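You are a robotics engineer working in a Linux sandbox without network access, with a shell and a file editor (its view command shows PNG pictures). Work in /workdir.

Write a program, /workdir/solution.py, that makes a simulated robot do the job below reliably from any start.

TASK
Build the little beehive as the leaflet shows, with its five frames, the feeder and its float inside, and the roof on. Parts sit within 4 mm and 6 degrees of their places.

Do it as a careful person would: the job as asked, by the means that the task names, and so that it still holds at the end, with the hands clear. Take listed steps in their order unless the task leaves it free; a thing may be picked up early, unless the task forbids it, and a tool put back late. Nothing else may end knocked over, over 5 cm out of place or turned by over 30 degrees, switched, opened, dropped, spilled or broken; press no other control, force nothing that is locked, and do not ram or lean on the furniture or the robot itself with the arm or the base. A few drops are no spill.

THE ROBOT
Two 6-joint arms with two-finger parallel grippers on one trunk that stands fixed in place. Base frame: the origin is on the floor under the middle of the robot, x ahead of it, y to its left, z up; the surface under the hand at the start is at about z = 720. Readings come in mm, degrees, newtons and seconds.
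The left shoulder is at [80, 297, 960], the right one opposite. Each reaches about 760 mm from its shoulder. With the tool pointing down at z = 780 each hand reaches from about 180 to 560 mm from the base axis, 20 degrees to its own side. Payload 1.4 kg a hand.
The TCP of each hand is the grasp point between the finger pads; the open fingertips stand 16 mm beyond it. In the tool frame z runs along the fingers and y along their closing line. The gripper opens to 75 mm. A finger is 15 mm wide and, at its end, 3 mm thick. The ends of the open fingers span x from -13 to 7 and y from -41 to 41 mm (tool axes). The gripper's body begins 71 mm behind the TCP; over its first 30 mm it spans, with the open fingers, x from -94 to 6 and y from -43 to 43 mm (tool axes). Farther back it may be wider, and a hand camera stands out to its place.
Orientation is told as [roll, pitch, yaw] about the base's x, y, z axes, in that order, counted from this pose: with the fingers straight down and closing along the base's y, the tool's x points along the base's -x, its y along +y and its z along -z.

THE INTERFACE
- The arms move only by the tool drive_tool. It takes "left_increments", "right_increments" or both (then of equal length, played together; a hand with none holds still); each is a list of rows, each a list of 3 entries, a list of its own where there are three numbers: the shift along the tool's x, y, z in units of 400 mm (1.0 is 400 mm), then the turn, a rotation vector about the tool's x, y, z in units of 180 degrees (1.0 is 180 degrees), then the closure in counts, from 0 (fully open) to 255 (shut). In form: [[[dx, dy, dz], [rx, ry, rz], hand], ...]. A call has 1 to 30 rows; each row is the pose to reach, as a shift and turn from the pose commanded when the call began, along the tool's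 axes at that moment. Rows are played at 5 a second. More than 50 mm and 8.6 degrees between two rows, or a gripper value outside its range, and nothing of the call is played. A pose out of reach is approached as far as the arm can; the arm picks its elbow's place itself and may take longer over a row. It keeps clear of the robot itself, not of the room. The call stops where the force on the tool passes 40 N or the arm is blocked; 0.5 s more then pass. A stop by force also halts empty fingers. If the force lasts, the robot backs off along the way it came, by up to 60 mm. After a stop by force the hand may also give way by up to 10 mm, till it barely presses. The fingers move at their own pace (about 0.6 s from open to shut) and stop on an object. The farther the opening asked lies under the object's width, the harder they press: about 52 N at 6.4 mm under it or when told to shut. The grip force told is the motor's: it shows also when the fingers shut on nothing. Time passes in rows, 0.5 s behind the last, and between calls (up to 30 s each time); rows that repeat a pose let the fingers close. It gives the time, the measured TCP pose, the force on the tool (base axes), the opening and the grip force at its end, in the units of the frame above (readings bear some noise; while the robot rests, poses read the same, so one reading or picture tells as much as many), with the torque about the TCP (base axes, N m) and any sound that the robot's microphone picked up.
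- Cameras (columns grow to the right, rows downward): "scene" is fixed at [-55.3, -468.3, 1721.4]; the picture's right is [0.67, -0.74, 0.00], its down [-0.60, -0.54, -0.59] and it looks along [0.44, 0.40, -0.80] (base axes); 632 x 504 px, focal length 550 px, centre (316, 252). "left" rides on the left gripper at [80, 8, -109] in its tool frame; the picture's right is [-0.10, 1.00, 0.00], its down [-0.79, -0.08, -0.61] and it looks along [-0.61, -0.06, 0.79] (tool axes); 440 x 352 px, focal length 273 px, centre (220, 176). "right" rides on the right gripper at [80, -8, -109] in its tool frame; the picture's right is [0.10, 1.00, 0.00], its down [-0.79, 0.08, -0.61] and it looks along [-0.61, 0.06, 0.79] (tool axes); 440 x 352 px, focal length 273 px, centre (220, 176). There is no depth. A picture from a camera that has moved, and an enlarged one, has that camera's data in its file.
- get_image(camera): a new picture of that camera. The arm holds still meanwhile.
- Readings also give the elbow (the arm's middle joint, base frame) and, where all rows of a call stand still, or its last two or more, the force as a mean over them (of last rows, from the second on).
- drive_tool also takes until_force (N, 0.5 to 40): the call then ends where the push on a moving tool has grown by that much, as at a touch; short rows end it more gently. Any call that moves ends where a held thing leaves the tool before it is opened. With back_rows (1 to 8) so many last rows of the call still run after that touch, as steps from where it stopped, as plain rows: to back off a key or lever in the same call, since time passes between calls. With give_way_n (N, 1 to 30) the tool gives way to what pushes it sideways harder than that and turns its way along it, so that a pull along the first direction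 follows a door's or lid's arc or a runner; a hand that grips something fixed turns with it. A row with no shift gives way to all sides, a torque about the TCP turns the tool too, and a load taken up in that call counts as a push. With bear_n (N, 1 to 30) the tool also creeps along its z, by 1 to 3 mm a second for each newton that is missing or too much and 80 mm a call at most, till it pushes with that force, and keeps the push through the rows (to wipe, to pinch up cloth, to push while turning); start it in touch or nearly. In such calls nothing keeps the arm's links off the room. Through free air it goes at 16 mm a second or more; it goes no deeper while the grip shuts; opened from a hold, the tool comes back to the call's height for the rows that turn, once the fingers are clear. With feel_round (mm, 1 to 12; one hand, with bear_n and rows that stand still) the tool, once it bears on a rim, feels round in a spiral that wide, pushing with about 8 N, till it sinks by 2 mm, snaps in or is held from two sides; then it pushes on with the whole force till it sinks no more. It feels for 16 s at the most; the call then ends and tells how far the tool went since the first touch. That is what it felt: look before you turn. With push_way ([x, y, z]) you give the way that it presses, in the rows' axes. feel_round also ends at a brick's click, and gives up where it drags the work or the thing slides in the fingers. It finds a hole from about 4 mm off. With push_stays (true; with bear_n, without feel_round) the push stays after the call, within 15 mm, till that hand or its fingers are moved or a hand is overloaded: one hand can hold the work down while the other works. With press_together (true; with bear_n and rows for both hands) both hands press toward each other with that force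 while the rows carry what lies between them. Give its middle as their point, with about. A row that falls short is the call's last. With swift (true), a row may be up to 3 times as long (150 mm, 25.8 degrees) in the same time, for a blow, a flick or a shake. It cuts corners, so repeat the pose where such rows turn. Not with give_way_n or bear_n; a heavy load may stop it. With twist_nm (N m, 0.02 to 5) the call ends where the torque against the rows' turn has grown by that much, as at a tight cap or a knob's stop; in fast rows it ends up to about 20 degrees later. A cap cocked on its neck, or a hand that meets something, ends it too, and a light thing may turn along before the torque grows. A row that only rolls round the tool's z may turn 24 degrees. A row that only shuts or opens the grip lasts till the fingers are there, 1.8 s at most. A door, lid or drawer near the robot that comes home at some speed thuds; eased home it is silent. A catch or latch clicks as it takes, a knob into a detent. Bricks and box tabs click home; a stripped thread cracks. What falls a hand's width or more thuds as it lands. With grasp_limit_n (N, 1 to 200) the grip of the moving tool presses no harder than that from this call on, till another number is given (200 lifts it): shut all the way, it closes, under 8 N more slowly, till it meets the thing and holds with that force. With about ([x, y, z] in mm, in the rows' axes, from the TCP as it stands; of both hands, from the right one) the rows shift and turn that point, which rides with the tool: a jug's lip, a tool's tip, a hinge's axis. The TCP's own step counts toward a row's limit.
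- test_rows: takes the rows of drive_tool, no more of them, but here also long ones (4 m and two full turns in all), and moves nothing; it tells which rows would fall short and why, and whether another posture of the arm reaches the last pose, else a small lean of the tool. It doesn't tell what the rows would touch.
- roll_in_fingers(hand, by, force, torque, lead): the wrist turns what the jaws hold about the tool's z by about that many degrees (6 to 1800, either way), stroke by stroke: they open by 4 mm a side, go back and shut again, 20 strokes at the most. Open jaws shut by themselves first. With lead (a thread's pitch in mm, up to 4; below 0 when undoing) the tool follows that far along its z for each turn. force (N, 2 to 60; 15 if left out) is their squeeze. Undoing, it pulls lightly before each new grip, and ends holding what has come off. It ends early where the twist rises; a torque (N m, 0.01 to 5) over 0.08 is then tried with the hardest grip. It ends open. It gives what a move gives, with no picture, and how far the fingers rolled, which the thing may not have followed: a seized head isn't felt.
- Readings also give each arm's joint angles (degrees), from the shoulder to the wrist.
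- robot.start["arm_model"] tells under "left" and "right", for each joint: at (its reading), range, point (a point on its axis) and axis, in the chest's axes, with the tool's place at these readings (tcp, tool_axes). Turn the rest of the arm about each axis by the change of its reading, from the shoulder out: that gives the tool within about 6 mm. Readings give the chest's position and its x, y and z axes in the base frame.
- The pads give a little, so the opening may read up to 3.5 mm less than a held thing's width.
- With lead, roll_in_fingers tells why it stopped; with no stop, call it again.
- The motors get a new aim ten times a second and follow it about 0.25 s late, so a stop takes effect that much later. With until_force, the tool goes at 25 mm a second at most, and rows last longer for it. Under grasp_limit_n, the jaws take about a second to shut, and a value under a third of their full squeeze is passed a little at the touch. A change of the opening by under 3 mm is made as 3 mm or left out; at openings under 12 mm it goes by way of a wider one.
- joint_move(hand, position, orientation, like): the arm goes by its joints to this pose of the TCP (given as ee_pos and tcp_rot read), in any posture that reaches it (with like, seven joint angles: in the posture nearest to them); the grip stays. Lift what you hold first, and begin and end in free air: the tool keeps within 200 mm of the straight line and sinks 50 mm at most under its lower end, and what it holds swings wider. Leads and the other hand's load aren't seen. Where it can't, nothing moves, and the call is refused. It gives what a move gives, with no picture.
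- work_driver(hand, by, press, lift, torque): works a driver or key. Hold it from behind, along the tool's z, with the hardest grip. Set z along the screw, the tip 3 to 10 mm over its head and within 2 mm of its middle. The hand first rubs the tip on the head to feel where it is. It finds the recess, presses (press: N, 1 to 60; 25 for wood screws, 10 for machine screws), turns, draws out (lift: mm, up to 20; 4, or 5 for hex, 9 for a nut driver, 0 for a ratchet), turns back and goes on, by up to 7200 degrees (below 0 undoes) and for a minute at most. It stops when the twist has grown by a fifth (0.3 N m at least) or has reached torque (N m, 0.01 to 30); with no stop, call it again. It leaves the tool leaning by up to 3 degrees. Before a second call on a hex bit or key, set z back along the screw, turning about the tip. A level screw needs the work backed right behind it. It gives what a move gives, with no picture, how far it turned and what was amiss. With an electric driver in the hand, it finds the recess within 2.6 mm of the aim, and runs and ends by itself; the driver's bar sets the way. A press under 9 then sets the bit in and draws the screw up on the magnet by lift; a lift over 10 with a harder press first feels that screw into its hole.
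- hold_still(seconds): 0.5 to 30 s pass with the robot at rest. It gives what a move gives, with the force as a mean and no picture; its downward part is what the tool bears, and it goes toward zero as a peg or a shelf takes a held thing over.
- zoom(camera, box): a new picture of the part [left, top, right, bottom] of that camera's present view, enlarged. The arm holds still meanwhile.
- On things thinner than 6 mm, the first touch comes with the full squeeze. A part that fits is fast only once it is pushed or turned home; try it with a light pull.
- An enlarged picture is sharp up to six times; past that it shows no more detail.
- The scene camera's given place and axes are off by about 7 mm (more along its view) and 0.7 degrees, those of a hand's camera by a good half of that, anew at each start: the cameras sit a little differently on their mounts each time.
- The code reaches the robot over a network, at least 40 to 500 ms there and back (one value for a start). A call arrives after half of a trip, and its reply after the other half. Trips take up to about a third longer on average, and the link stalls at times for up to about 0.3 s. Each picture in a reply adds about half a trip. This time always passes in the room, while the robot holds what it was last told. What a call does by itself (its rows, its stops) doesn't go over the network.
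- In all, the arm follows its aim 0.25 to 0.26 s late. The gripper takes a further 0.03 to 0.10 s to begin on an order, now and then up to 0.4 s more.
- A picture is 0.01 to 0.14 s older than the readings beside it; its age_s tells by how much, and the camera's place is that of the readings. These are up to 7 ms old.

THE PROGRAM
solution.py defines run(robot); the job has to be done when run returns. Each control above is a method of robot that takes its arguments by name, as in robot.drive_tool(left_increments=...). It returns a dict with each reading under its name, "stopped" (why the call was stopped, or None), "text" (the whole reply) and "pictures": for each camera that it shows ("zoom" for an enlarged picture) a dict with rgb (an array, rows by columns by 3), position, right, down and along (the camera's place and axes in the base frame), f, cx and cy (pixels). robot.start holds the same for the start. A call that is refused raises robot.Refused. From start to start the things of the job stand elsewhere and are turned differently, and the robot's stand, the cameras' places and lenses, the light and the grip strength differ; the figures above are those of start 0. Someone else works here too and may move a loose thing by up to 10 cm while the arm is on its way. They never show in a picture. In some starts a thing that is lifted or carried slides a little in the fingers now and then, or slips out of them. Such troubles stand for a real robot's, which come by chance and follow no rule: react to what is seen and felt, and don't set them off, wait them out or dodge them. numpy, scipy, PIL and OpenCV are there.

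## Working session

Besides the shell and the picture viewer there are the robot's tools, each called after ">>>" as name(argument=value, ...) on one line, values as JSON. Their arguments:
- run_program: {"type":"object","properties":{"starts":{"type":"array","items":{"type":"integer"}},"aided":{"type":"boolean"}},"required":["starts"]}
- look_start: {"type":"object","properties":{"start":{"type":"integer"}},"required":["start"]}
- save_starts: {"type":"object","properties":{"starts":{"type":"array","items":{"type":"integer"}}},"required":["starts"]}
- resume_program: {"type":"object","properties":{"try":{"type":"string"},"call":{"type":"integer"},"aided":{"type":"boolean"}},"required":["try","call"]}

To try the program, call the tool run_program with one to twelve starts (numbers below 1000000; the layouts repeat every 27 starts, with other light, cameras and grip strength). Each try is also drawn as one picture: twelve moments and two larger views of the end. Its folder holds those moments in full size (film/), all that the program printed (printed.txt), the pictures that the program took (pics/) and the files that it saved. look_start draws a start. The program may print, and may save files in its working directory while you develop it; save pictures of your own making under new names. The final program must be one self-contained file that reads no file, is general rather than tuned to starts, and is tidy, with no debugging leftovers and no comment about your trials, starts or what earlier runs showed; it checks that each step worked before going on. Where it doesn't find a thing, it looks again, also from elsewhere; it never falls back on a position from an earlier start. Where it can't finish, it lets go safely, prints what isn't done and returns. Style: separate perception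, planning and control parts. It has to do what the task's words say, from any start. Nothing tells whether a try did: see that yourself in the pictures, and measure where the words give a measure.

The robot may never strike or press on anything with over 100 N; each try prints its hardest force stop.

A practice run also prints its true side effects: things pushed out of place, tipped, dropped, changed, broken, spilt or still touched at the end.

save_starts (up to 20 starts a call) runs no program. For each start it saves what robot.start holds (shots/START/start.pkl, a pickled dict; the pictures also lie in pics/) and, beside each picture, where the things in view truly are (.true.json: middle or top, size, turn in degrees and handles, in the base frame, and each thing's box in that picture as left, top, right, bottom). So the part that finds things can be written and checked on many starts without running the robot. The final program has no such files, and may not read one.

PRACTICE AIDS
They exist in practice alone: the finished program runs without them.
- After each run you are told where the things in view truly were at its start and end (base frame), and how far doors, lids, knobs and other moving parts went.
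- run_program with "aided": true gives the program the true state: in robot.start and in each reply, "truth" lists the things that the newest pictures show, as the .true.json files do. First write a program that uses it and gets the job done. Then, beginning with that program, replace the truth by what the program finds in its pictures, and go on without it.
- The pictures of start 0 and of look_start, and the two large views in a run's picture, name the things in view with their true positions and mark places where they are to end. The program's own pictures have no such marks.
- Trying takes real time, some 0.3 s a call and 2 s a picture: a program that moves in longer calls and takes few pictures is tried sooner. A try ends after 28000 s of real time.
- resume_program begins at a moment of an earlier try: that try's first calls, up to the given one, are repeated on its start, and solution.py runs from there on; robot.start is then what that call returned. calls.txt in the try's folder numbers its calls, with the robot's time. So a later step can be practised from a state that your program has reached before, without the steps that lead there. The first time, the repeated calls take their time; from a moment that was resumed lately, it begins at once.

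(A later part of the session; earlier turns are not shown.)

```bash
cd /workdir; cat src/m9_hand.py src/ma_scout.py src/m6_plan.py
```

```text
from m8_site import *

# ======================================================================================
# Control 1: one arm
# ======================================================================================


class Trouble(Exception):
    """A step didn't go as planned."""


class NoWay(Trouble):
    """An arm can't get where it should."""


class Dropped(Trouble):
    """A part has slipped out of the fingers."""


class Hand:
    """Moves one arm by true poses of its tool and keeps the belief up with it."""

    FAST, SLOW, CREEP = (45.0, 8.0), (14.0, 3.0), (3.0, 0.8)

    def __init__(self, robot, belief, side):
        self.robot, self.belief, self.side, self.model = robot, belief, side, belief.arms[side]
        self.command = self.model.reading
        self.closure, self.load, self.hold = 0, None, 0.0
        self.last_miss = np.zeros(6)

    @property
    def pose(self):
        return self.model.pose

    @property
    def opening(self):
        return self.model.opening

    def space(self):
        return Space(self.belief, self.side, self.opening, self.load, self.load and inv(self.load.local))

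    def _play(self, commands, slow, jolt, **options):
        """Plays commanded poses; returns why the robot stopped, if it did."""
        for first in range(0, len(commands), 30):
            chunk = commands[first:first + 30]
            twists = [twist_of(inv(self.command) @ T) for T in chunk]
            rows = [[(t[:3] / 400).tolist(), (t[3:] / np.pi).tolist(), self.closure] for t in twists]
            try:
                reply = self.robot.drive_tool(**{self.side + "_increments": rows}, **options)
            except self.robot.Refused as refusal:
                raise Trouble(f"a move was refused: {refusal}") from refusal
            reading, stopped = tool_reading(reply, self.side), reply["stopped"]
            if not stopped and "bear_n" not in options and gap(reading, chunk[-1])[0] > 22:
                stopped = "it fell short"
            passed = [reading] if stopped else chunk[:-1] + [reading]
            self.belief.arm_moved(self.side, passed, reply[self.side + "_grip_width"], slow and not stopped, jolt)
            self.command = reading if stopped else chunk[-1]
            if self.load is not None and self.opening < max(self.hold - 3, self.hold / 2):
                raise Dropped(f"the {self.load.name} has slipped out of the fingers")
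            if stopped:
                return stopped
        return None

    def move(self, *legs, jolt=0.0, **options):
        """Goes straight to each of these poses in turn; a leg is a pose and a pace."""
        commands, last = [self.command], self.pose
        for goal, pace in legs:
            for T in between(last, goal, 25, 5):
                commands += between(commands[-1], self.model.command_for(T), *pace)
            last = goal
        return self._play(commands[1:], True, jolt, **options)

    def lower(self, tool):
        """Comes down to a pose from above, ending at a touch if the way is long; tells whether it got there."""
        guard = {"until_force": 12} if self.pose[2, 3] - tool[2, 3] > 14 else {}
        stopped = self.move((lifted(tool, 7), self.SLOW), (tool, self.CREEP), **guard)
        return not stopped and self.pose[2, 3] - tool[2, 3] < 10

    def learn(self, share):
        """After a move in free air: counts later rows from nearer to where the arm came to rest, the more so where it sticks."""
        miss = twist_of(inv(self.command) @ self.model.reading)
        stuck = miss * self.last_miss > 0.6 * self.last_miss ** 2
        self.command, self.last_miss = self.command @ step(np.where(stuck, max(share, 0.7), share) * miss), miss

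    def grip(self, opening, **options):
        closure = int(round(255 * (1 - np.clip(opening, 0, 75) / 75)))
        if closure != self.closure:
            self.closure = closure
            self._play([self.command] * 3, True, 0.05, **options)
        return self.opening

    def bear(self, force, feel=None):
        """Creeps straight down till it pushes with this force; with feel (mm) it seeks an opening that far around."""
        options, before = {} if feel is None else {"feel_round": feel}, self.model.reading[:3, 3]
        way = self.command[:3, :3].T @ (self.model.command_for(lifted(self.pose, -30))[:3, 3] - before)
        command = self.command.copy()
        if not self._play([self.command] * (1 if feel else 5), True, 0.1, bear_n=force, push_way=(way / np.linalg.norm(way)).tolist(), **options):
            command[:3, 3] = self.model.reading[:3, 3] - [0, 0, force / 2]
            self.command = command

    def rise(self, height):
        """Goes straight up, as far as the arm reaches."""
        self.move((highest(self.model, self.pose, self.pose[2, 3] + height), self.SLOW), jolt=0.1)

    def travel(self, goal):
        way = self.space().route(self.pose, goal, persistent=True)
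        if way is None:
            raise NoWay(f"no clear way for the {self.side} hand")
        rows, last = [], self.command
        commands = [self.model.command_for(T) for T in way]
        for command, following in zip(commands, commands[1:] + [None]):
            if following is None or (np.array(gap(last, following)) > self.FAST).any():
                rows += between(last, command, *self.FAST)
                last = command
        stopped = self._play(rows, False, 0.0)
        if stopped:
            raise Trouble(f"the {self.side} hand didn't get where it was sent: {stopped}")
        self.learn(0.4)
from m9_hand import *

# ======================================================================================
# Control 2: moving the cameras, to find things and to learn the arms' errors
# ======================================================================================


def other_side(side):
    return SIDES[side == "left"]


def bearing_from(side, target):
    return np.arctan2(*(target - SHOULDER[side])[1::-1]) / DEG


class Scout:
    # Spots (x, y) of the bench that the left hand searches; the right hand takes their mirror images.
    LOOKOUTS = ((420, 350), (430, 680), (400, 60), (240, 400), (240, 80), (520, 200))

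    def __init__(self, belief, eyes, hands):
        self.belief, self.eyes, self.hands = belief, eyes, hands

    def park(self, side):
        if self.hands[side].load is None and gap(self.hands[side].pose, PARKED[side])[0] > 30:
            self.hands[side].travel(PARKED[side])

    def _go_to_first(self, side, tools, keep_off=()):
        """Takes a hand to the first of these poses that is well clear, also of some more shapes; tells whether there was one."""
        hand = self.hands[side]
        space, tries = hand.space(), 0
        for tool in tools:
            if tries < 12 and space.room(tool) > 30 and clearance(space.points(tool), keep_off, 45) >= 45:
                if tool is hand.pose:
                    return True
                tries += 1
                if space.route(hand.pose, tool):
                    hand.travel(tool)
                    return True
        return False

    def turn_to(self, side, target, distance, elevation, bearing=None):
        """Points a hand's camera at a place; tells whether it could."""
        return self._go_to_first(side, viewpoints(self.belief, side, target, distance, elevation, bearing)[:150])

    def search(self, camera, wanted, around=None):
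        """Takes a picture, corrects the belief by it, and searches it for those of the wanted things that are lost."""
        picture = self.eyes.take(camera, around)
        self.eyes.explain([picture])
        for thing in wanted:
            if thing.lost:
                self.eyes.find(picture, thing)

    def confirm(self, thing, side=None, elevation=60, aside=0):
        """Looks at a thing from near by; a loose thing that doesn't show there is lost again."""
        side = side or SIDES[int(thing.middle[1] < 0)]
        distance = 300 if thing.name in SMALL else 380
        if self.turn_to(side, thing.middle, distance, elevation, bearing_from(side, thing.middle) + aside):
            picture = self.eyes.take(side)
            if self.belief.family(thing) == [self.belief.things["floor"]]:
                self.eyes.settle_front(picture, thing)
            if self.eyes.explain([picture], [thing]).denies(self.belief.family(thing)):
                self.belief.lose(thing)
                self.eyes.find(picture, thing)

    def locate(self, wanted):
        """Searches for lost things: with the fixed camera, then with the hands' cameras from ever other places."""
        unsure = [thing for thing in wanted if thing.lost]
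        free = [side for side in SIDES if self.hands[side].load is None]
        for side in free:
            self.park(side)
        views = [("scene", None, 0)] + [(side, np.array([x, y * (1 if side == "left" else -1), TABLE + 20.0]), aside)
                                        for aside in (0, 60, -60) for x, y in self.LOOKOUTS for side in free]
        for camera, spot, aside in views:
            if spot is None or self.turn_to(camera, spot, 400, 62, bearing_from(camera, spot) + aside):
                self.search(camera, unsure)
            for thing in list(unsure):
                if not thing.lost:
                    self.confirm(thing, None if len(free) == 2 else free[0])
                    if not thing.lost:
                        unsure.remove(thing)
            if not unsure:
                return
        raise Trouble("can't find: " + ", ".join(thing.name for thing in unsure))

    def survey(self):
        """Finds everything, then looks from more sides till both arms' errors are well known."""
        things = self.belief.things
        for stage in STAGES:
            self.locate([things[name] for name in stage])
        for side, rack in (("left", "wall rack"), ("right", "frame rack")):
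            self.park(other_side(side))
            for name, elevation, aside in (("floor", 70, 60), (rack, 50, -50), ("floor", 45, -30)):
                self.confirm(things[name], side, elevation, aside)
        self.park("right")
        self.eyes.measure_platform()

    def watch(self, side, stage, keep_off):
        """Sets a hand where its camera best sees a part go in, out of the way of these shapes; else parks it."""
        hand = self.hands[side]
        hand.grip(75)
        tools = viewpoints(self.belief, side, stage.middle, 400, 35)
        tools = tools[::max(1, len(tools) // 160)]
        ratings = [stage.vagueness((tool @ hand.model.mount)[:3, 3]) for tool in tools]
        uv, depth = self.eyes.picture_from(side, self.eyes.lenses[side]).project(stage.middle)
        if 300 < depth < 560 and np.abs(uv - (220, 100)).max() < 65:
            tools, ratings = tools + [hand.pose], ratings + [0.8 * stage.vagueness(hand.model.camera.pose[:3, 3])]
        if self._go_to_first(side, [tools[k] for k in np.argsort(ratings)], keep_off):
            log("watch", side, "%.2f best %.2f scene %.2f" % (stage.vagueness(hand.model.camera.pose[:3, 3]), min(ratings), stage.vagueness(self.belief.cameras["scene"].pose[:3, 3])))
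            return True
        self.park(side)
        return False
from m5_search import *

# ======================================================================================
# Planning 1: ways and viewpoints that are within reach and clear of everything
# ======================================================================================


def surface_points(shape, spacing):
    points = []
    for low, high in zip(shape.low, shape.high):
        grid = np.array(list(itertools.product(*(np.linspace(a, b, int(np.ceil((b - a) / spacing)) + 1) for a, b in zip(low, high)))))
        points.append(grid[((grid == low) | (grid == high)).any(1)])
    return np.concatenate(points)


FINGER_POINTS = {sign: surface_points(shape, 12) for sign, shape in FINGERS.items()}
PALM_POINTS = surface_points(PALM, 18)
LINK_POINTS = {k: surface_points(LINKS[k], 30) for k in (2, 3)}
SKIN = {shape: surface_points(shape, 9) for shape in SHAPES.values()}


def hand_points(opening):
    return np.concatenate([PALM_POINTS] + [FINGER_POINTS[sign] + [0, sign * opening / 2, 0] for sign in (-1, 1)])


def clearance(points, shapes, most=40.0):
    """Least distance of the points from the shapes, up to most."""
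    low, high = points.min(0), points.max(0)
    for shape, T in shapes:
        corners = moved(T, shape.corners)
        reach = max(most, 0)
        if (corners.min(0) < high + reach).all() and (corners.max(0) > low - reach).all():
            local = (points - T[:3, 3]) @ T[:3, :3]
            near = local[((local > shape.bounds[0] - reach) & (local < shape.bounds[1] + reach)).all(1)]
            if len(near):
                most = min(most, shape.distance(near).min())
    return most


def joint_way(side, start, goal):
    """Tool poses on the straight way in joint space, without the start."""
    a, b = joint_angles(side, start), joint_angles(side, goal)
    count = int(np.ceil(max(np.abs(b - a).max() / 4, gap(start, goal)[0] / 25, 1)))
    return [tool_at(side, a + (b - a) * k / count) for k in range(1, count)] + [goal]


def highest(arm, tool, height):
    """The tool raised straight up to this height, as far as the arm reaches."""
    rises = np.arange(10, height - tool[2, 3] + 10, 10)
    return lifted(tool, max(itertools.takewhile(lambda rise: arm.slack(lifted(tool, rise)) > 2, rises), default=0))


def tucked(side, pan, roll=0.0):
    """The hand high and near the shoulder."""
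    return tool_at(side, [pan, -5, 80, 75, 0, roll])


PARKED = {"left": tucked("left", 70), "right": tucked("right", -70)}
TABLE_TOP = (Shape([((-500, 1500), (-1500, 1500), (0, TABLE), "table")], []), np.eye(4))
UNSEEN = Shape([((-500, 1500), (-1500, 1500), (0, TABLE + 150), "table"), ((520, 1500), (-1500, 1500), (0, TABLE + 320), "table")], [])


def surroundings(belief):
    """The fixed things that the belief doesn't hold; the leaflet can't stand where a small part lies."""
    rack = belief.things["runner rack"]
    if rack.lost:
        return TRUNK[1:] + [(UNSEEN, np.eye(4))]
    small = [thing for thing in belief.known() if thing.name in SMALL and thing.parent is None]
    behind = max([0] + [thing.corners[:, 0].max() + 10 - rack.pose[0, 3] - BACKDROP.low[0, 0] for thing in small])
    return TRUNK[1:] + [(BACKDROP, rack.pose @ shift(behind))]


class Space:
    """What one arm, with its opening and a load in a grasp, has to keep clear of."""

    def __init__(self, belief, side, opening, load=None, grasp=None, ignore=()):
        self.side, self.arm = side, belief.arms[side]
        carried = [] if load is None else belief.family(load)
        self.fixed = [TABLE_TOP] + surroundings(belief)
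        self.fixed += [(thing.shape, thing.pose) for thing in belief.known() if thing not in carried and thing not in ignore]
        self.other_arm = [part for arm in belief.arms.values() if arm is not self.arm for part in arm.shapes()]
        self.bare_hand = hand_points(opening)
        self.hand = np.concatenate([self.bare_hand] + [moved(inv(load.pose @ grasp) @ thing.pose, SKIN[thing.shape]) for thing in carried])

    def points(self, tool):
        links = link_poses(shift(*SHOULDER[self.side]), joint_angles(self.side, tool))
        return np.concatenate([moved(tool, self.hand)] + [moved(links[k], local) for k, local in LINK_POINTS.items()])

    def room(self, tool, most=40.0):
        points = self.points(tool)
        room = min(clearance(points, self.fixed, most), clearance(points, self.other_arm, most + 20) - 20)
        if clearance(points[:len(self.hand)], TRUNK) < 40:  # the robot guards its trunk by where it reads its hand to be
            room = min(room, clearance(moved(self.arm.command_for(tool), self.bare_hand), TRUNK, most + 4) - 4)
        return room

    def alone(self):
        """The same space, once the other arm has made way."""
        self.other_arm = []
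        return self

    def _is_clear(self, way, margin):
        """Whether the way keeps a margin, which may be small only straight above its two ends."""
        along = np.r_[0, np.cumsum([np.linalg.norm((b - a)[:2, 3]) + 2 * gap(a, b)[1] for a, b in zip(way, way[1:])])]
        needed = np.minimum(self.room(way[0], 5) + 0.15 * along, self.room(way[-1], 5) + 0.15 * (along[-1] - along))
        order = np.argsort(np.abs(along - along[-1] / 2))
        return all(self.room(way[k], margin + 1) > min(needed[k] - 1.5, margin) for k in order)

    def _tucked_near(self, tool):
        pan, *_, roll = joint_angles(self.side, tool)
        return tucked(self.side, max(pan, -55) if self.side == "left" else min(pan, 55), roll)

    def _detours(self, start, goal, persistent):
        """Poses to pass through, and the margin to keep: the plainest first, and in the end some at random."""
        for height, tucks in ((0, 0), (900, 0), (940, 0), (990, 0), (990, 1), (990, 2), (990, 3), (0, 1), (0, 3)):
            up, down = highest(self.arm, start, height), highest(self.arm, goal, height)
            yield [up] + [self._tucked_near(T) for bit, T in ((1, up), (2, down)) if tucks & bit] + [down], 16
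        chance = np.random.default_rng(0)
        for _ in range(150 * persistent):
            up, down = (highest(self.arm, T, T[2, 3] + chance.uniform(0, 150)) for T in (start, goal))
            ends = joint_angles(self.side, np.array([up, down]))
            via = chance.dirichlet((1, 1)) @ ends + chance.normal((0, -10, -5, 0, 0, 0), 18)
            yield [up, tool_at(self.side, np.clip(via, JOINT_LOW + 8, JOINT_HIGH - 8)), down], 9

    def route(self, start, goal, persistent=False):
        """Tool poses from the start to the goal, or None."""
        for stops, margin in self._detours(start, goal, persistent):
            way = [start] + between(start, stops[0], 20, 5)
            way += [T for a, b in zip(stops, stops[1:]) for T in joint_way(self.side, a, b)] + between(stops[-1], goal, 20, 5)
            if self._is_clear(way, margin):
                return way[1:]
        return None


def viewpoints(belief, side, target, distance, elevation, bearing=None):
    """Tool poses from which the hand camera sees the target past the fingers, the best suited first."""
    arm = belief.arms[side]
    toward = target - SHOULDER[side]
    yaw, lean, tilt, far = (g.ravel() for g in np.meshgrid(np.arctan2(toward[1], toward[0]) / DEG + np.arange(-105, 106, 15),
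                                                           np.arange(-40, 61, 10), np.arange(-45, 46, 15), distance * np.array([0.85, 1, 1.2])))
    tools = turn("z", yaw) @ turn("x", tilt) @ turn("y", -lean) @ DOWN
    rays = (tools @ arm.mount)[:, :3, :3] @ (np.array([0, -0.3, 1]) / np.hypot(0.3, 1))
    cameras = target - rays * far[:, None]
    tools[:, :3, 3] = cameras - (tools @ arm.mount)[:, :3, 3]
    room = arm.slack(tools)
    cost = np.abs(np.arcsin(-rays[:, 2]) / DEG - elevation) + 40 * np.abs(np.log(far / distance)) + 0.05 * np.abs(tilt) - 0.3 * np.minimum(room, 20)
    if bearing is not None:
        cost += 0.5 * np.abs((np.arctan2(rays[:, 1], rays[:, 0]) / DEG - bearing + 180) % 360 - 180)
    in_sight = cast(TRUNK, target, -rays)[1] < 0
    return [tools[k] for k in np.argsort(cost) if room[k] > 6 and in_sight[k] and tools[k, 2, 3] > TABLE + 190]


def arm_shapes(side, tool, opening):
    """What an arm takes up at this tool pose."""
    links = link_poses(shift(*SHOULDER[side]), joint_angles(side, tool))
    return hand_shapes(tool, opening) + [(shape, links[k]) for k, shape in LINKS.items()]


class Stage:
    """A part in a hand at the poses where it matters most, as the other hand's camera would see it."""

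    IN_FINGERS = spread((3, 0.3, 3), (0.3, 4, 0.3))

    def __init__(self, belief, side, thing, grasp, poses, opening):
        still = [(other.shape, other.pose) for other in belief.known() if thing not in other.line] + TRUNK
        self.shape, self.grasp, self.poses = thing.shape, grasp, poses
        self.scenes = [still + [(thing.shape, pose)] + arm_shapes(side, pose @ grasp, opening) for pose in poses]
        self.middle = np.mean([moved(pose, thing.shape.middle) for pose in poses], axis=0)

    def vagueness(self, eye):
        """How unsure (mm) the part's corners stay when it is seen from this point."""
        every = max(1, len(self.shape.points) // 150)
        points, along = self.shape.points[::every], self.shape.along[::every]
        corners = np.concatenate([adjoint(shift(*-corner) @ self.grasp)[:3] for corner in self.shape.corners])
        total = 0.0
        for pose, shapes in zip(self.poses, self.scenes):
            rays = moved(pose, points) - eye
            across = np.cross(rays @ pose[:3, :3], along) / np.linalg.norm(rays, axis=1)[:, None]
            rows = np.c_[across, np.cross(points, across)][cast(shapes, eye, rays)[0] > 0.996] @ adjoint(self.grasp)
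            cov = np.linalg.inv(np.diag(self.IN_FINGERS ** -2.0) + 0.3 * every * rows.T @ rows)
            total += np.sqrt(((corners @ cov) * corners).sum(1).max())
        return total / len(self.poses)
```

```bash
cd /workdir; cat src/m5_search.py
```

```text
from m4_track import *

# ======================================================================================
# Perception 3: taking pictures, and searching them for things whose place isn't known
# ======================================================================================


def table_colour(rgb):
    """The colour of the commonest light and nearly grey pixels."""
    colours = colour_features(cv2.GaussianBlur(rgb, (0, 0), 1.5)).reshape(-1, 3)
    colours, hue = colours[colours[:, 2] > np.percentile(colours[:, 2], 35)], np.array([0.07, -0.12])
    for radius in (0.1, 0.06, 0.04):
        distance = np.linalg.norm(colours[:, :2] - hue, axis=1)
        near = colours[distance <= max(radius, np.percentile(distance, 2))]
        hue = np.median(near[:, :2], axis=0)
    return np.median(near, axis=0)


def likeness(colours, material):
    """From 0 to 1: how well each colour suits a material, in the light or in the shade."""
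    misfit = np.minimum(colour_misfit(colours, material, 0), colour_misfit(colours, material, 1))
    top, side = COLOUR[material, :, 2]
    misfit += (np.maximum(np.maximum(colours[..., 2] - top - 0.2, side - 0.45 - colours[..., 2]), 0) / 0.15) ** 2
    return 1 / (1 + 0.04 * np.exp(np.minimum(misfit, 40) / 2))


class Search:
    """Looks for a group of shapes on the table by comparing drawings of it with a picture's colours."""

    def __init__(self, picture, group, known):
        self.picture, self.group = picture, group
        corners = np.concatenate([moved(T, shape.corners) for shape, T in group])
        self.corners = np.array(list(itertools.product(*zip(corners.min(0), corners.max(0)))))
        self.middle, self.length = self.corners.mean(0), np.ptp(corners, axis=0).max()
        axis = picture.rays(picture.size[None] / 2)[0]
        self.scale = picture.focal * max(-axis[2], 0.5) / (picture.camera.pose[2, 3] - TABLE)
        self.spacing = int(np.clip(self.length * self.scale / 45, 1, 8))
        small = picture.shrunk(self.spacing)
        colours = colour_features(cv2.GaussianBlur(small.rgb, (0, 0), 0.5)) - picture.table_colour
        coarse = max(1, 4 // self.spacing)
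        pixels = small.pixels(coarse)
        covered = small.cast(known, pixels.reshape(-1, 2))[1].reshape(pixels.shape[:2]) >= 0
        covered = cv2.resize(covered.astype(np.uint8), tuple(small.size), interpolation=cv2.INTER_NEAREST)
        self.free = 1 - cv2.dilate(covered, np.ones((3, 3))).astype(np.float32)
        table = likeness(colours, MATERIAL["table"])
        self.foreign = (1 - table) * self.free
        materials = {m for shape, _ in group for m in shape.material} - {MATERIAL["white"]}  # white is too like the table
        self.evidence = {m: (2 * likeness(colours, m) - 1 - table) * self.free for m in materials}
        self.alike = np.maximum(np.max(list(self.evidence.values()), axis=0), 0)
        self.small = small

    def _spot(self, uv):
        """The place at the group's middle height that shows at these pixels."""
        origin, rays = self.small.camera.pose[:3, 3], self.small.rays(uv)
        return origin + rays * ((TABLE + self.middle[2] - origin[2]) / np.minimum(rays[:, 2:], -0.05))

    def seeds(self, material, allowed, count):
        """Places with much of this material around them."""
        width = self.length * self.scale / self.spacing
        heat = cv2.GaussianBlur(np.maximum(self.evidence[material], 0), (0, 0), width / 7).ravel()
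        spots = self._spot(self.small.pixels(1).reshape(-1, 2))
        heat = heat * allowed(spots)
        for _ in range(count):
            if heat.max() < 0.06:
                return
            spot = spots[heat.argmax()]
            heat = heat * (np.linalg.norm(spots - spot, axis=1) > max(0.45 * self.length, 25))
            yield spot

    def _pose(self, spot, yaw):
        return on_table(*spot[:2], yaw) @ shift(-self.middle[0], -self.middle[1], 0)

    def compare(self, spot, yaw, leeway):
        """Score, best place within leeway (a share of the length), and the share of the group in view."""
        T = self._pose(spot, yaw)
        outline = self.small.project(moved(T, self.corners))[0]
        low, high = np.floor(outline.min(0)).astype(int) - 6, np.ceil(outline.max(0)).astype(int) + 6
        if (high - low).max() > 200:
            return -np.inf, spot, 0.0
        pixels = self.small.pixels(1, low, high)
        _, owner, material, _ = self.small.cast([(shape, T @ local) for shape, local in self.group], pixels.reshape(-1, 2))
        inside, material = (owner >= 0).reshape(pixels.shape[:2]), material.reshape(pixels.shape[:2])
        around = (cv2.dilate(inside.astype(np.uint8), np.ones((5, 5))) > 0) & ~inside
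        reach = max(1, int(leeway * (high - low).max()))
        window = self.small.pixels(1, low - reach, high + reach).astype(np.float32) - 0.5

        def total(image, mask):
            return cv2.matchTemplate(cv2.remap(image, window, None, cv2.INTER_NEAREST), mask.astype(np.float32), cv2.TM_CCORR)

        score = sum(total(image, inside & (material == m)) for m, image in self.evidence.items()) - 0.7 * total(self.alike, around)
        if self.length < 100:
            farther = cv2.dilate(inside.astype(np.uint8), np.ones((11, 11))) > (inside | around)
            score -= total(self.foreign, farther) * inside.sum() / max(farther.sum(), 1)
        row, column = np.unravel_index(score.argmax(), score.shape)
        found = self._spot(self.small.project(spot)[0][None] + [column - reach, row - reach])[0]
        telling = inside & (material != MATERIAL["white"])
        area = max(telling.sum(), 1)
        return score.max() / area, found, total(self.free, telling)[row, column] / area

    def best_near(self, spot, yaws):
        """Score, share in view and pose of the best fit near this place, for each good yaw."""
        results = sorted(((*self.compare(spot, yaw, 0.3), yaw) for yaw in yaws), key=lambda r: -r[0])
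        for _, spot, _, yaw in results[:3]:
            for turn_by in (5, 2.5) if len(yaws) > 1 else (0, 0):
                score, spot, share, yaw = max(((*self.compare(spot, a, 0.08), a) for a in {yaw - turn_by, yaw, yaw + turn_by}), key=lambda r: r[0])
            yield score, share, self._pose(spot, yaw)


# For the search: a thing's telling material and the yaws that look different. A thing is sought
# only when those of the stages before it are found, since it could be mistaken for a part of them.
LOOKS = {
    "wall rack": ("blue", [0]), "frame rack": ("pine", [0]), "floor": ("wood", range(0, 360, 15)),
    "roof": ("felt", range(0, 180, 15)), "runner rack": ("wood", [0]), "crown board": ("pine", range(0, 180, 15)),
    "entrance block": ("red", range(0, 180, 15)), "float": ("pine", range(0, 180, 10)), "cork": ("cork", [0]),
}
STAGES = (("wall rack", "frame rack", "floor"), ("roof", "runner rack", "crown board"), SMALL)


def within_work(spots):
    return (spots[:, 0] > 140) & (spots[:, 0] < 720) & (np.abs(spots[:, 1]) < 950)


class Eyes:
    # How far a thing may have gone unnoticed and still be followed: on the table, and in the fingers.
    NUDGE, SLIP = spread((7, 7, 0), (0, 0, 4)), spread((6, 0.2, 6), (0.3, 7, 0.3))

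    def __init__(self, robot, belief):
        self.robot, self.belief = robot, belief
        self.lenses = robot.start["pictures"]
        self.table_colours = {name: table_colour(lens["rgb"]) for name, lens in self.lenses.items()}

    def picture_from(self, name, data):
        return Picture(self.belief.cameras[name], data["rgb"], data["f"], (data["cx"], data["cy"]), self.table_colours[name])

    def take(self, name, around=None):
        """A picture, enlarged as far as these points still show in it."""
        whole = self.picture_from(name, self.lenses[name])
        if around is not None:
            uv = np.clip(whole.project(around)[0], 0, whole.size)
            share = max(((np.ptp(uv, axis=0) + 12) / whole.size).max(), 1 / 5)
            if share < 0.85:
                low = np.clip((uv.min(0) + uv.max(0) - whole.size * share) / 2, 0, whole.size * (1 - share))
                box = [float(edge) for edge in (*low, *(low + whole.size * share))]
                return self.picture_from(name, self.robot.zoom(camera=name, box=box)["pictures"]["zoom"])
        return self.picture_from(name, self.robot.get_image(camera=name)["pictures"][name])

    def _fit(self, pictures):
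        """Fits the pictures; things that don't show where they are believed to be get no say."""
        before = self.belief.snapshot()
        fit = Fit(self.belief, pictures)
        doubtful = fit.found.sum(0) < 0.3 * fit.count.sum(0)
        if fit.count[:, doubtful].sum() <= 12:
            return fit
        self.belief.restore(before)
        return Fit(self.belief, pictures, list(itertools.compress(fit.things, doubtful)))

    def loosen(self, thing, share):
        """Allows for a share of a nudge or, if the thing is held, of a slip."""
        if isinstance(thing.parent, ArmModel):
            self.belief.loosen(thing, share * self.SLIP, inv(thing.local) @ shift(0, 0, 8))
        elif thing.parent is None:
            self.belief.loosen(thing, share * self.NUDGE)

    def explain(self, pictures, shaky=()):
        """Corrects the belief by pictures; a shaky thing is taken to have moved if that explains them clearly better."""
        before = self.belief.snapshot()
        sight = self._fit(pictures)
        for thing in shaky:
            family = self.belief.family(thing)
            share, count = sight.seen(family)
            if count >= 10 and share < 0.72:
                after = self.belief.snapshot()
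                self.belief.restore(before)
                self.loosen(thing, 1.0)
                loosened = self.belief.snapshot()
                other = self._fit(pictures)
                if other.shows(family) and other.seen(family)[0] > share + 0.12 + 3 / count:
                    log("moved", thing.name, "%.2f/%d ->" % (share, count), "%.2f/%d" % other.seen(family))
                    sight, before = other, loosened
                else:
                    self.belief.restore(after)
        return sight

    def settle_front(self, picture, thing):
        """Turns a nearly symmetric thing round if the picture suits that better."""
        before, results = self.belief.snapshot(), []
        for _ in range(2):
            trial = self.belief.snapshot()
            results.append(self._fit([picture]).evidence([thing]))
            self.belief.restore(trial)
            self.belief.reverse(thing)
        self.belief.restore(before)
        log("front", np.array(results))
        if results[1] > results[0] + 5:
            self.belief.reverse(thing)

    def choose(self, pictures, thing, guesses):
        """Sets a thing at the guess (parent, local pose, deviations) that the pictures bear out best, the first if in doubt.

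        Returns the share of its edges that were found there, and their number.
        """
        before, results = self.belief.snapshot(), []
        for k, guess in enumerate(guesses):
            self.belief.restore(before)
            self.belief.put(thing, *guess)
            share, count = self._fit(pictures).seen([thing])
            results.append(((share - 0.4) * count * (0.85 if k else 1) - 2 * (k > 0), share, count, self.belief.snapshot()))
        log("choose", thing.name, *["%.2f/%d" % r[1:3] for r in results])
        _, share, count, best = max(results, key=lambda result: result[0])
        self.belief.restore(best)
        return share, count

    def measure_platform(self):
        """Only the fixed camera sees the edge of the robot's platform clearly enough."""
        platform = self.belief.things["platform"]
        platform.shape = PLATFORM_EDGE
        self.look("scene")
        platform.shape = PLATFORM

    def look(self, name, shaky=()):
        return self.explain([self.take(name)], shaky)

    def _try_pose(self, picture, thing, pose):
        """Sets a thing on the table, on the line of sight to this pose, and fits the picture."""
        self.belief.put(thing, None, pose, spread((40, 40, 0.1), (0.03, 0.03, 0.1 if thing.name in RACKS else 4)))
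        frame = shift(*thing.shape.middle)
        frame[:3, :3] = pose[:3, :3].T @ picture.camera.pose[:3, :3]
        self.belief.observe(thing, picture.camera, inv(picture.camera.pose) @ pose, spread((4, 4, np.inf), np.inf), frame)
        return Fit(self.belief, [picture])

    def find(self, picture, thing, allowed=within_work):
        """Searches a picture for a lost thing; puts it where it shows, if its edges bear that out."""
        material, yaws = LOOKS[thing.name]
        family = self.belief.family(thing)
        group = [(member.shape, inv(thing.pose) @ member.pose) for member in family]
        search = Search(picture, group, [(other.shape, other.pose) for other in self.belief.known()] + self.belief.robot_shapes())
        guesses = [guess for spot in search.seeds(MATERIAL[material], allowed, 4) for guess in search.best_near(spot, yaws)]
        guesses = [(score, pose) for score, share, pose in guesses if share > 0.6 and score > 0.25 * share and allowed(pose[None, :3, 3])[0]]
        before = best = self.belief.snapshot()
        best_rating = 0
        for score, pose in sorted(guesses, key=lambda guess: -guess[0])[:4]:
            self.belief.restore(before)
            support, count = self._try_pose(picture, thing, pose).seen(family)
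            if support > 0.55 and count >= 8 and support + score > best_rating:
                best, best_rating = self.belief.snapshot(), support + score
        self.belief.restore(best)
        return not thing.lost
```

```bash
cd /workdir; cat src/m2_shapes.py; cat src/m3_belief.py
```

```text
from m1_base import *

# ======================================================================================
# Shapes of the kit and of the robot: unions of boxes. A part's origin is the middle of its
# foot, x runs along it, z is up. The hive's front is its -y side.
# ======================================================================================

# Colour of a top and of a side face as (red - green, blue - green, brightness), all logarithmic
# and counted from the table's colour, and the spread of the first two.
MATERIALS = {
    "table": ((0, 0, 0), (0, 0, -0.5), 0.045),
    "white": ((-0.04, 0.03, 0.33), (0, -0.02, -0.22), 0.05),
    "blue": ((-0.35, 0.34, -0.19), (-0.28, 0.30, -0.67), 0.08),
    "wood": ((0.31, -0.23, -0.35), (0.34, -0.28, -0.72), 0.06),
    "pine": ((0.15, -0.35, 0.07), (0.19, -0.39, -0.54), 0.065),
    "cork": ((0.21, -0.31, 0.0), (0.24, -0.35, -0.55), 0.065),
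    "comb": ((0.33, -0.84, -1.0), (0.33, -0.84, -1.3), 0.16),
    "green": ((-0.52, -0.30, -0.26), (-0.49, -0.38, -1.04), 0.11),
    "felt": ((-0.26, -0.11, -0.41), (-0.25, -0.11, -0.56), 0.055),
    "red": ((0.74, -0.05, -0.25), (0.75, -0.09, -0.65), 0.11),
    "steel": ((-0.05, 0.08, 0.1), (0.10, -0.07, -0.7), 0.13),
    "paint": ((-0.05, 0.11, -0.6), (-0.05, 0.11, -1.1), 0.07),
    "robot": ((-0.05, 0.09, -0.8), (-0.05, 0.09, -1.1), 0.07),
}
MATERIAL = {name: k for k, name in enumerate(MATERIALS)}
COLOUR = np.array([m[:2] for m in MATERIALS.values()], np.float32)
COLOUR_SPREAD = np.array([m[2] for m in MATERIALS.values()], np.float32)
SAMPLE_STEP = 1.5


class Shape:
    """Boxes, and samples of the edges that a camera can see on them."""

    def __init__(self, boxes, lines=None):
        corners = np.array([b[:3] for b in boxes], float)
        self.low, self.high = corners.min(2), corners.max(2)
        self.material = np.array([MATERIAL[b[3]] for b in boxes])
        self.bounds = np.array([self.low.min(0), self.high.max(0)])
        self.middle = self.bounds.mean(0)
        self.corners = np.array(list(itertools.product(*self.bounds.T)))
        runs = list(self._box_edges()) if lines is None else [self._line(*line) for line in lines]
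        runs = [run for run in runs if len(run[0])]
        self.points = np.concatenate([run[0] for run in runs] + [np.zeros((0, 3))])
        self.along = np.concatenate([np.tile(run[1], (len(run[0]), 1)) for run in runs] + [np.zeros((0, 3))])
        self.edge = np.repeat(np.arange(len(runs)), [len(run[0]) for run in runs]).astype(int)

    @staticmethod
    def _line(a, b):
        a, b = np.array(a, float), np.array(b, float)
        length = np.linalg.norm(b - a)
        count = max(1, round(length / SAMPLE_STEP))
        return a + np.outer((np.arange(count) + 0.5) / count, b - a), (b - a) / length

    def _box_edges(self):
        """The stretches of the boxes' edges where the surface of the union bends."""
        for low, high in zip(self.low, self.high):
            for axis, su, sv in itertools.product(range(3), (-1, 1), (-1, 1)):
                u, v = np.eye(3)[(axis + 1) % 3] * su, np.eye(3)[(axis + 2) % 3] * sv
                start = np.where(u + v > 0, high, low)
                points, along = self._line(start, np.where(np.arange(3) == axis, high, start))
                beside, other, across = (self.distance(points + 0.05 * d) <= 0 for d in (u - v, v - u, u + v))
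                convex, concave = ~(beside | other | across), across & (beside != other)
                rounding = 0.15 * (u + v) * convex[:, None]
                yield (points - rounding)[convex | concave], along

    def distance(self, points):
        """Distance of points from the shape, below zero inside."""
        out = np.maximum(self.low - points[:, None], points[:, None] - self.high)
        return (np.linalg.norm(np.maximum(out, 0), axis=2) + np.minimum(out.max(2), 0)).min(1)


def block(half_x, half_y, z, material):
    return [((-half_x, half_x), (-half_y, half_y), z, material)]


def mirrored(boxes, axes):
    for axis in axes:
        k = "xy".index(axis)
        boxes = boxes + [b[:k] + ((-b[k][0], -b[k][1]),) + b[k + 1:] for b in boxes]
    return boxes


def ring(radius, z, sides=24):
    rim = moved_ring(radius, z, sides)
    return list(zip(rim, np.roll(rim, 1, axis=0)))


def moved_ring(radius, z, sides):
    return turn("z", np.arange(sides) * 360 / sides)[:, :3] @ [radius, 0, z, 1]


def disc(radius, z, material):
    return [b for a in np.arange(9, 90, 12) * DEG for b in block(radius * np.cos(a), radius * np.sin(a), z, material)]


FLOOR_TOP, POST_TOP, WALL_HEIGHT = 14.7, 129.7, 115.0
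END_WALL_X, LONG_WALL_Y, SLOT_Y = 106.3, 76.3, 12.05
LEDGE_TOP, SLOT_BOTTOM, NOTCH_BOTTOM, LUG_BOTTOM = 87.9, 78.2, 20.0, 85.5


def floor_boxes():
    z = (FLOOR_TOP, POST_TOP)
    post = [((101.3, 117), (71.3, 87), z, "wood"), ((95.4, 101.3), (81.7, 87), z, "wood"),
            ((111.7, 117), (65.4, 71.3), z, "wood"), ((95.4, 100.7), (65.4, 70.7), z, "wood")]
    holder = [((40.6, 47.9), (-101, -83.5), (FLOOR_TOP, 30.3), "wood"),
              ((34.3, 40.6), (-101, -95.9), (FLOOR_TOP, 30.3), "wood")]
    landing = [((-70, 70), (-125.2, -87), (0, FLOOR_TOP), "wood")]
    return block(117, 87, (0, FLOOR_TOP), "wood") + landing + mirrored(post, "xy") + mirrored(holder, "x")


def long_wall_boxes(material):
    z = (67.9, LEDGE_TOP)
    ledge = [((-92.5, 92.5), (-9.9, -5), z, "pine"), ((-92.5, 92.5), (-18, -14.2), z, "pine"),
             ((-90.7, 90.7), (-14.2, -9.9), (z[0], SLOT_BOTTOM), "pine")]
    return block(99, 5, (0, WALL_HEIGHT), material) + ledge + mirrored([((90.7, 92.5), (-14.2, -9.9), z, "pine")], "x")


def runner_boxes():
    teeth = [((max(-90, x - 7.2), min(90, x + 7.2)), (-1.9, 1.9), (NOTCH_BOTTOM, 30), "steel") for x in range(-90, 91, 30)]
    return block(90, 1.9, (0, NOTCH_BOTTOM), "steel") + teeth


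SHAPES = {
    "floor": Shape(floor_boxes()),
    "end wall": Shape(block(69, 5, (0, WALL_HEIGHT), "white")),
    "back wall": Shape(long_wall_boxes("white")),
    "front wall": Shape(long_wall_boxes("blue")),
    "entrance block": Shape(block(40, 6, (8.6, 30), "red") + mirrored([((10.2, 40), (-6, 6), (0, 8.6), "red")], "x")),
    "runner": Shape(runner_boxes()),
    "frame": Shape(block(69, 7, (LUG_BOTTOM, 93), "pine") + block(49, 1.5, (6, LUG_BOTTOM), "comb") + block(49, 7, (-0.5, 6), "pine")
                   + mirrored([((49, 55), (-10, 10), (-0.5, 84.6), "pine")], "x")),
    "feeder": Shape(block(52, 8, (0, 4), "green") + mirrored([((-54.3, 54.3), (8, 11), (0, 92.8), "green")], "y")
                    + mirrored([((52, 54.3), (-8, 8), (0, 92.8), "green"), ((54.3, 69), (-7, 7), (LUG_BOTTOM, 92.8), "green")], "x")),
    "float": Shape(block(48, 6, (0, 12), "pine")),
    "crown board": Shape(block(116, 86, (5.2, 11.2), "pine") + mirrored([((43.2, 56.8), (-60, 60), (11.2, 28), "wood")], "x")),
    "cork": Shape(disc(17, (11, 24), "cork") + disc(12, (0, 11), "cork"), ring(16.8, 23.9) + ring(16.8, 11.3)),
    "roof": Shape(block(127, 97, (0, 48.5), "felt") + block(90, 9, (48.5, 68), "wood")),
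    "wall rack": Shape([((-113, 113), (-13.7, 141.3), (0, 35.5), "wood")]),
    "runner rack": Shape([((-104, 104), (-10.5, 44), (0, 17.5), "wood")]),
    "frame rack": Shape([((-69, 69), (-220.4, 18.7), (0, 17.3), "wood")]),
}

# How far a part strays in its seat (standard deviations: mm along, and degrees about, its axes).
PLAY = {
    "end wall": ((1.2, 0.3, 0.1), (0.25, 0.1, 0.2)), "back wall": ((1.2, 0.3, 0.1), (0.25, 0.1, 0.2)),
    "front wall": ((1.2, 0.3, 0.1), (0.25, 0.1, 0.2)), "entrance block": ((0.5, 0.9, 0.1), (0.5, 0.1, 0.8)),
    "runner": ((0.4, 0.15, 0.15), (0.7, 0.1, 0.1)), "frame": ((1.4, 0.6, 0.2), (0.4, 0.1, 0.5)),
    "feeder": ((1.4, 0.6, 0.2), (0.4, 0.1, 0.5)), "float": ((2.5, 1.2, 1), (0.5, 0.5, 1)),
    "crown board": ((1, 1, 0.2), (0.1, 0.1, 0.5)), "cork": ((0.7, 0.7, 0.5), (0.5, 0.5, 0.5)), "roof": ((2, 2, 0.5), (0.2, 0.2, 1)),
}

# What stands in each rack: name, kind and the place of its slot.
RACKS = {
    "wall rack": [("back wall", "back wall", 0), ("front wall", "front wall", 53.1),
                  ("end wall 1", "end wall", 90.3), ("end wall 2", "end wall", 127.4)],
    "runner rack": [("runner 1", "runner", 0), ("runner 2", "runner", 33)],
    "frame rack": [(f"frame {k + 1}", "frame", -40.05 * k) for k in range(5)] + [("feeder", "feeder", -200.25)],
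}
RACK_SEAT = 8.0
# Counted from the runner rack: the bench's front edge, and the space that is left to the leaflet and the props.
BENCH_FRONT = -250.0
BACKDROP = Shape([((125 + 0.45 * z, 600), (-560, 60), (z, z + 50), "table") for z in range(0, 300, 50)]
                 + [((230, 600), (-900, -560), (0, 300), "table")], [])
SMALL = ("entrance block", "float", "cork")
LOOSE = ("floor", "roof", "crown board") + SMALL
KIND = {name: kind for slots in RACKS.values() for name, kind, _ in slots} | {name: name for name in LOOSE}


def finger_thickness(height):
    return 3.2 + 0.21 * height if height < 28 else min(30.0, 9.1 + 0.5 * (height - 28))


def finger_shape(sign):
    """A finger in tool axes, counted from its pad: a stack of boxes, with its straight edges as lines."""
    heights = (0, 2, 4, 7, 10, 14, 18, 23, 28, 35, 43, 52, 61, 75, 87)
    boxes = [((-6.5 - 0.95 * (a + b) / 2 if b <= 61 else -94, 6.5), (0, sign * finger_thickness((a + b) / 2)),
              (16 - b, 16 - a), "robot") for a, b in zip(heights, heights[1:])]
    return Shape(boxes, [])


FINGERS = {sign: finger_shape(sign) for sign in (-1, 1)}
PALM = Shape([((-94, 9), (-44, 44), (-105, -62), "robot"), ((-80, -8), (-36, 36), (-200, -105), "robot"),
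              ((-150, -80), (-36, 36), (-200, -130), "robot"), ((-14, 72), (-10, 10), (-136, -116), "robot"),
              ((68, 102), (-24, 24), (-138, -103), "robot")], [])
LINKS = {1: Shape([((-40, 40), (-45, 45), (-45, UPPER_ARM + 40), "robot")], []),
         2: Shape([((-100, 35), (-45, 45), (-40, 60), "robot"), ((-92, -28), (-36, 36), (60, FOREARM + 35), "robot")], []),
         3: Shape([((-45, 45), (-45, 45), (-35, WRIST + 35), "robot")], [])}
PLATFORM_FRONT = 163.0
PLATFORM_BOX = [((-80, PLATFORM_FRONT), (-428, 428), (796, 859), "paint")]
PLATFORM = Shape(PLATFORM_BOX, [])
PLATFORM_EDGE = Shape(PLATFORM_BOX, [((PLATFORM_FRONT, -400, 858.9), (PLATFORM_FRONT, 400, 858.9))])
POSTS = Shape([((-72, -18), (-27, 27), (860, 1500), "robot")] + mirrored([((10, 110), (250, 350), (860, 1000), "robot")], "y"), [])
TRUNK = [(PLATFORM, np.eye(4)), (POSTS, np.eye(4))]


def hand_shapes(tool, opening):
    return [(PALM, tool)] + [(FINGERS[sign], tool @ shift(0, sign * opening / 2, 0)) for sign in (-1, 1)]
from m2_shapes import *

# ======================================================================================
# Perception 1: the belief. One Kalman filter holds the poses of all things and cameras and
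# the errors of both arms, so that every picture improves all of them.
# ======================================================================================


def spread(mm, degrees):
    """Standard deviations of a twist; each argument is one number or three."""
    return np.r_[np.broadcast_to(mm, 3), np.broadcast_to(degrees, 3) * DEG]


class Node:
    """A pose that is counted from a parent: another node, an arm's tool, or the base frame (None)."""

    def __init__(self, name, shape, parent, local, index):
        self.name, self.shape, self.parent, self.local, self.index = name, shape, parent, local, index
        self.lost = False

    @property
    def pose(self):
        return self.local if self.parent is None else self.parent.pose @ self.local

    @property
    def middle(self):
        return moved(self.pose, self.shape.middle)

    @property
    def corners(self):
        return moved(self.pose, self.shape.corners)

    @property
    def line(self):
        """This node and the nodes that it rides on."""
        return [self] + (self.parent.line if isinstance(self.parent, Node) else [])

    def jacobian(self, size):
        J = np.zeros((6, size)) if self.parent is None else self.parent.jacobian(size)
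        J[:, self.index] += adjoint(self.pose)
        return J


class ArmModel:
    """Where an arm truly is, given its reading: offsets, sag and backlash of its joints."""

    # Rows: fixed offset, sag under the hand's weight, backlash, and a rest that changes as the arm moves.
    EXPECTED = np.array([[0] * 6, [0, 0.4, 0, 1.5, 2.0, 1.0], [0, 0, 0, 0.1, 0.1, 0.05], [0] * 6])
    SPREAD = np.array([[2.0] * 6, [0, 0.8, 0.8, 1.2, 1.5, 1.5], [0, 0.05, 0.05, 0.08, 0.08, 0.08], [0.11] + [0.08] * 5])
    PAN_PLAY = 0.16
    HAND_MASS_AT = (-40, 0, -110)
    USUAL_LEVERS = np.array([0, 1.3, 1.1, 0.25, 0, 0])

    def __init__(self, belief, side, reading, mount):
        self.side, self.name = side, side
        self.base = belief.add_node(side + " base", None, None, shift(*SHOULDER[side]), spread(5, 1.0))
        self.errors, self.index = self.EXPECTED.copy(), belief.add_states(self.SPREAD.ravel())
        self.mount = mount
        self.camera = belief.add_node(side + " camera", None, self, mount, spread(3, 0.4))
        self.reading, self.opening = reading, 75.0
        self.refresh()

    def refresh(self):
        angles = joint_angles(self.side, self.reading)
        self.levers = self._levers(angles)
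        self.links = link_poses(self.base.pose, angles + (self.levers * self.errors).sum(0))
        self.pose = self.links[-1]

    def _levers(self, angles):
        """How much each kind of error counts in each joint in this posture."""
        links = link_poses(np.eye(4), angles)
        mass = moved(links[-1], self.HAND_MASS_AT)
        torque = np.array([(mass - T[:3, 3])[:2] @ T[1::-1, "xyz".index(axis)].dot(np.diag([1, -1])) for T, (_, axis) in zip(links, JOINTS)])
        return np.array([np.ones(6), torque / 300, np.tanh(torque / 3), np.ones(6)])

    def _true_angles(self, tools):
        return joint_angles(self.side, shift(*SHOULDER[self.side]) @ inv(self.base.pose) @ np.asarray(tools))

    def command_for(self, tool):
        """The reading at which the tool truly stands at this pose."""
        angles = true = self._true_angles(tool)
        for _ in range(2):
            angles = true - (self._levers(angles) * self.errors).sum(0)
        return tool_at(self.side, angles)

    def slack(self, tools):
        """How many degrees the tightest joint has left at one true tool pose or many."""
        true = self._true_angles(tools)
        return np.minimum(slack(true - self.errors[0] - self.USUAL_LEVERS * self.errors[1]), slack(true) + 3)

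    def jacobian(self, size):
        J = self.base.jacobian(size)
        axes = np.array([adjoint(T)[:, 3 + "xyz".index(axis)] for T, (_, axis) in zip(self.links, JOINTS)]).T
        J[:, self.index] += np.tile(axes, 4) * self.levers.ravel() * DEG
        return J

    def shapes(self):
        return hand_shapes(self.pose, self.opening) + [(shape, self.links[k]) for k, shape in LINKS.items()]


def camera_pose(picture):
    T = shift(*picture["position"])
    u, _, v = np.linalg.svd(np.array([picture["right"], picture["down"], picture["along"]]).T)
    T[:3, :3] = u @ v
    return T


def tool_reading(reply, side):
    return pose_from_reading(reply[side + "_ee_pos"], reply[side + "_tcp_rot"])


class Belief:
    IN_RACK = spread((0.7, 0.3, 0.2), (0.3, 0.05, 0.1))

    def __init__(self, start):
        self.cov = np.zeros((0, 0))
        self.nodes, self.things, self.arms = [], {}, {}
        pictures = start["pictures"]
        self.cameras = {"scene": self.add_node("scene camera", None, None, camera_pose(pictures["scene"]), spread(6, 0.6))}
        for side in SIDES:
            reading = tool_reading(start, side)
            self.arms[side] = ArmModel(self, side, reading, inv(reading) @ camera_pose(pictures[side]))
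            self.cameras[side] = self.arms[side].camera
        self._pin([self.cameras["scene"]] + [arm.base for arm in self.arms.values()])
        self.things["platform"] = self.add_node("platform", PLATFORM, None, np.eye(4), spread((5, 0, 0), 0))
        for name in (*RACKS, *LOOSE):
            root = self.things[name] = self.add_node(name, SHAPES[name], None, np.eye(4), np.zeros(6))
            root.lost = True
            for part, kind, y in RACKS.get(name, ()):
                self.things[part] = self.add_node(part, SHAPES[kind], root, shift(0, y, RACK_SEAT), self.IN_RACK)

    def _pin(self, nodes):
        """Pictures tell only how things stand to each other, so these nodes' mean place on the floor is taken as given."""
        D = sum((adjoint(shift(*-node.pose[:3, 3])) @ node.jacobian(len(self.cov)))[:2] for node in nodes)
        self.cov -= self.cov @ D.T @ np.linalg.solve(D @ self.cov @ D.T, D @ self.cov)

    def add_states(self, deviations):
        old = len(self.cov)
        self.cov = np.pad(self.cov, (0, len(deviations)))
        self.cov[old:, old:] = np.diag(np.square(deviations))
        return slice(old, len(self.cov))

    def add_node(self, name, shape, parent, local, deviations):
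        self.nodes.append(Node(name, shape, parent, local, self.add_states(deviations)))
        return self.nodes[-1]

    def known(self):
        return [thing for thing in self.things.values() if not any(node.lost for node in thing.line)]

    def family(self, thing):
        """The thing and all that rides on it."""
        return [other for other in self.things.values() if thing in other.line]

    def put(self, thing, parent, local, deviations):
        """Sets a thing at a new pose, forgetting what was known of it."""
        thing.parent, thing.local, thing.lost = parent, local, False
        self.cov[thing.index] = self.cov[:, thing.index] = 0
        self.loosen(thing, deviations)

    def lose(self, thing):
        thing.lost = True

    def reverse(self, thing):
        """The thing is the other way round."""
        F = np.eye(len(self.cov))
        F[thing.index, thing.index] = adjoint(turn("z", 180))
        self.cov, thing.local = F @ self.cov @ F.T, thing.local @ turn("z", 180)

    def loosen(self, node, deviations, frame=np.eye(4)):
        """The node may have moved by this much along and about a frame that is given in its own axes."""
        A = adjoint(frame)
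        self.cov[node.index, node.index] += A @ np.diag(np.square(deviations)) @ A.T

    def attach(self, thing, parent):
        """From now on the thing moves with this parent."""
        F, pose = np.eye(len(self.cov)), thing.pose
        F[thing.index] = adjoint(inv(pose)) @ self.relative(thing, parent)
        self.cov = F @ self.cov @ F.T
        thing.parent, thing.local = parent, pose if parent is None else inv(parent.pose) @ pose

    def correct(self, change):
        for node in self.nodes:
            node.local = node.local @ step(change[node.index])
        for arm in self.arms.values():
            arm.errors = arm.errors + change[arm.index].reshape(4, 6)
            arm.refresh()

    def snapshot(self):
        return (self.cov.copy(), [(node.parent, node.local, node.lost) for node in self.nodes],
                [arm.errors.copy() for arm in self.arms.values()])

    def restore(self, snapshot):
        self.cov = snapshot[0].copy()
        for node, state in zip(self.nodes, snapshot[1]):
            node.parent, node.local, node.lost = state
        for arm, errors in zip(self.arms.values(), snapshot[2]):
            arm.errors = errors.copy()
            arm.refresh()

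    def arm_moved(self, side, readings, opening, slow, jolt):
        """Follows an arm through these readings; jolt (degrees) is what a contact or a load may add."""
        arm = self.arms[side]
        travel = np.diff(joint_angles(side, np.array([arm.reading, *readings])), axis=0)
        keep = np.exp(-np.abs(travel).sum(0) / 15 - 0.03 * (0.5 + np.abs(travel).sum()))
        play = arm.errors[3, 0]
        for pan in travel[:, 0]:
            play = np.clip(play - pan, -arm.PAN_PLAY, arm.PAN_PLAY)
        keep[0] = 0.8 * np.exp(-np.abs(travel[:, 0]).sum() / 0.4)
        arm.errors[3] *= keep
        arm.errors[3, 0] = 0.8 * play if slow else 0.0
        rest = slice(arm.index.stop - 6, arm.index.stop)
        self.cov[rest] *= keep[:, None]
        self.cov[:, rest] *= keep
        self.cov[rest, rest] += np.diag(arm.SPREAD[3] ** 2 * (1 - keep ** 2) + jolt ** 2)
        arm.reading, arm.opening = readings[-1], opening
        arm.refresh()

    def relative(self, thing, other):
        """How the thing's pose as seen from the other node (a twist in the base frame) changes with the states."""
        return thing.jacobian(len(self.cov)) - (0 if other is None else other.jacobian(len(self.cov)))

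    def observe(self, thing, other, expected, deviations, frame=np.eye(4)):
        """The thing is known to stand so, counted from the other node; an infinite deviation says nothing."""
        known = np.isfinite(deviations)
        A = adjoint(inv(frame))[known]
        D = A @ adjoint(inv(thing.pose)) @ self.relative(thing, other)
        gain = self.cov @ D.T @ np.linalg.inv(D @ self.cov @ D.T + np.diag(deviations[known] ** 2))
        self.correct(gain @ A @ twist_of(inv(thing.pose) @ other.pose @ expected))
        self.cov -= gain @ D @ self.cov
        self.cov = (self.cov + self.cov.T) / 2

    def doubt(self, thing, other):
        """Largest standard deviation (mm) of the thing's corners as seen from the other node."""
        D = adjoint(inv(thing.pose)) @ self.relative(thing, other)
        A = np.array([adjoint(shift(*-corner))[:3] for corner in thing.shape.corners]) @ D
        return float(np.sqrt(np.einsum("cin,nm,cim->ci", A, self.cov, A, optimize=True).max()))

    def robot_shapes(self):
        return TRUNK[1:] + [part for arm in self.arms.values() for part in arm.shapes()]
```

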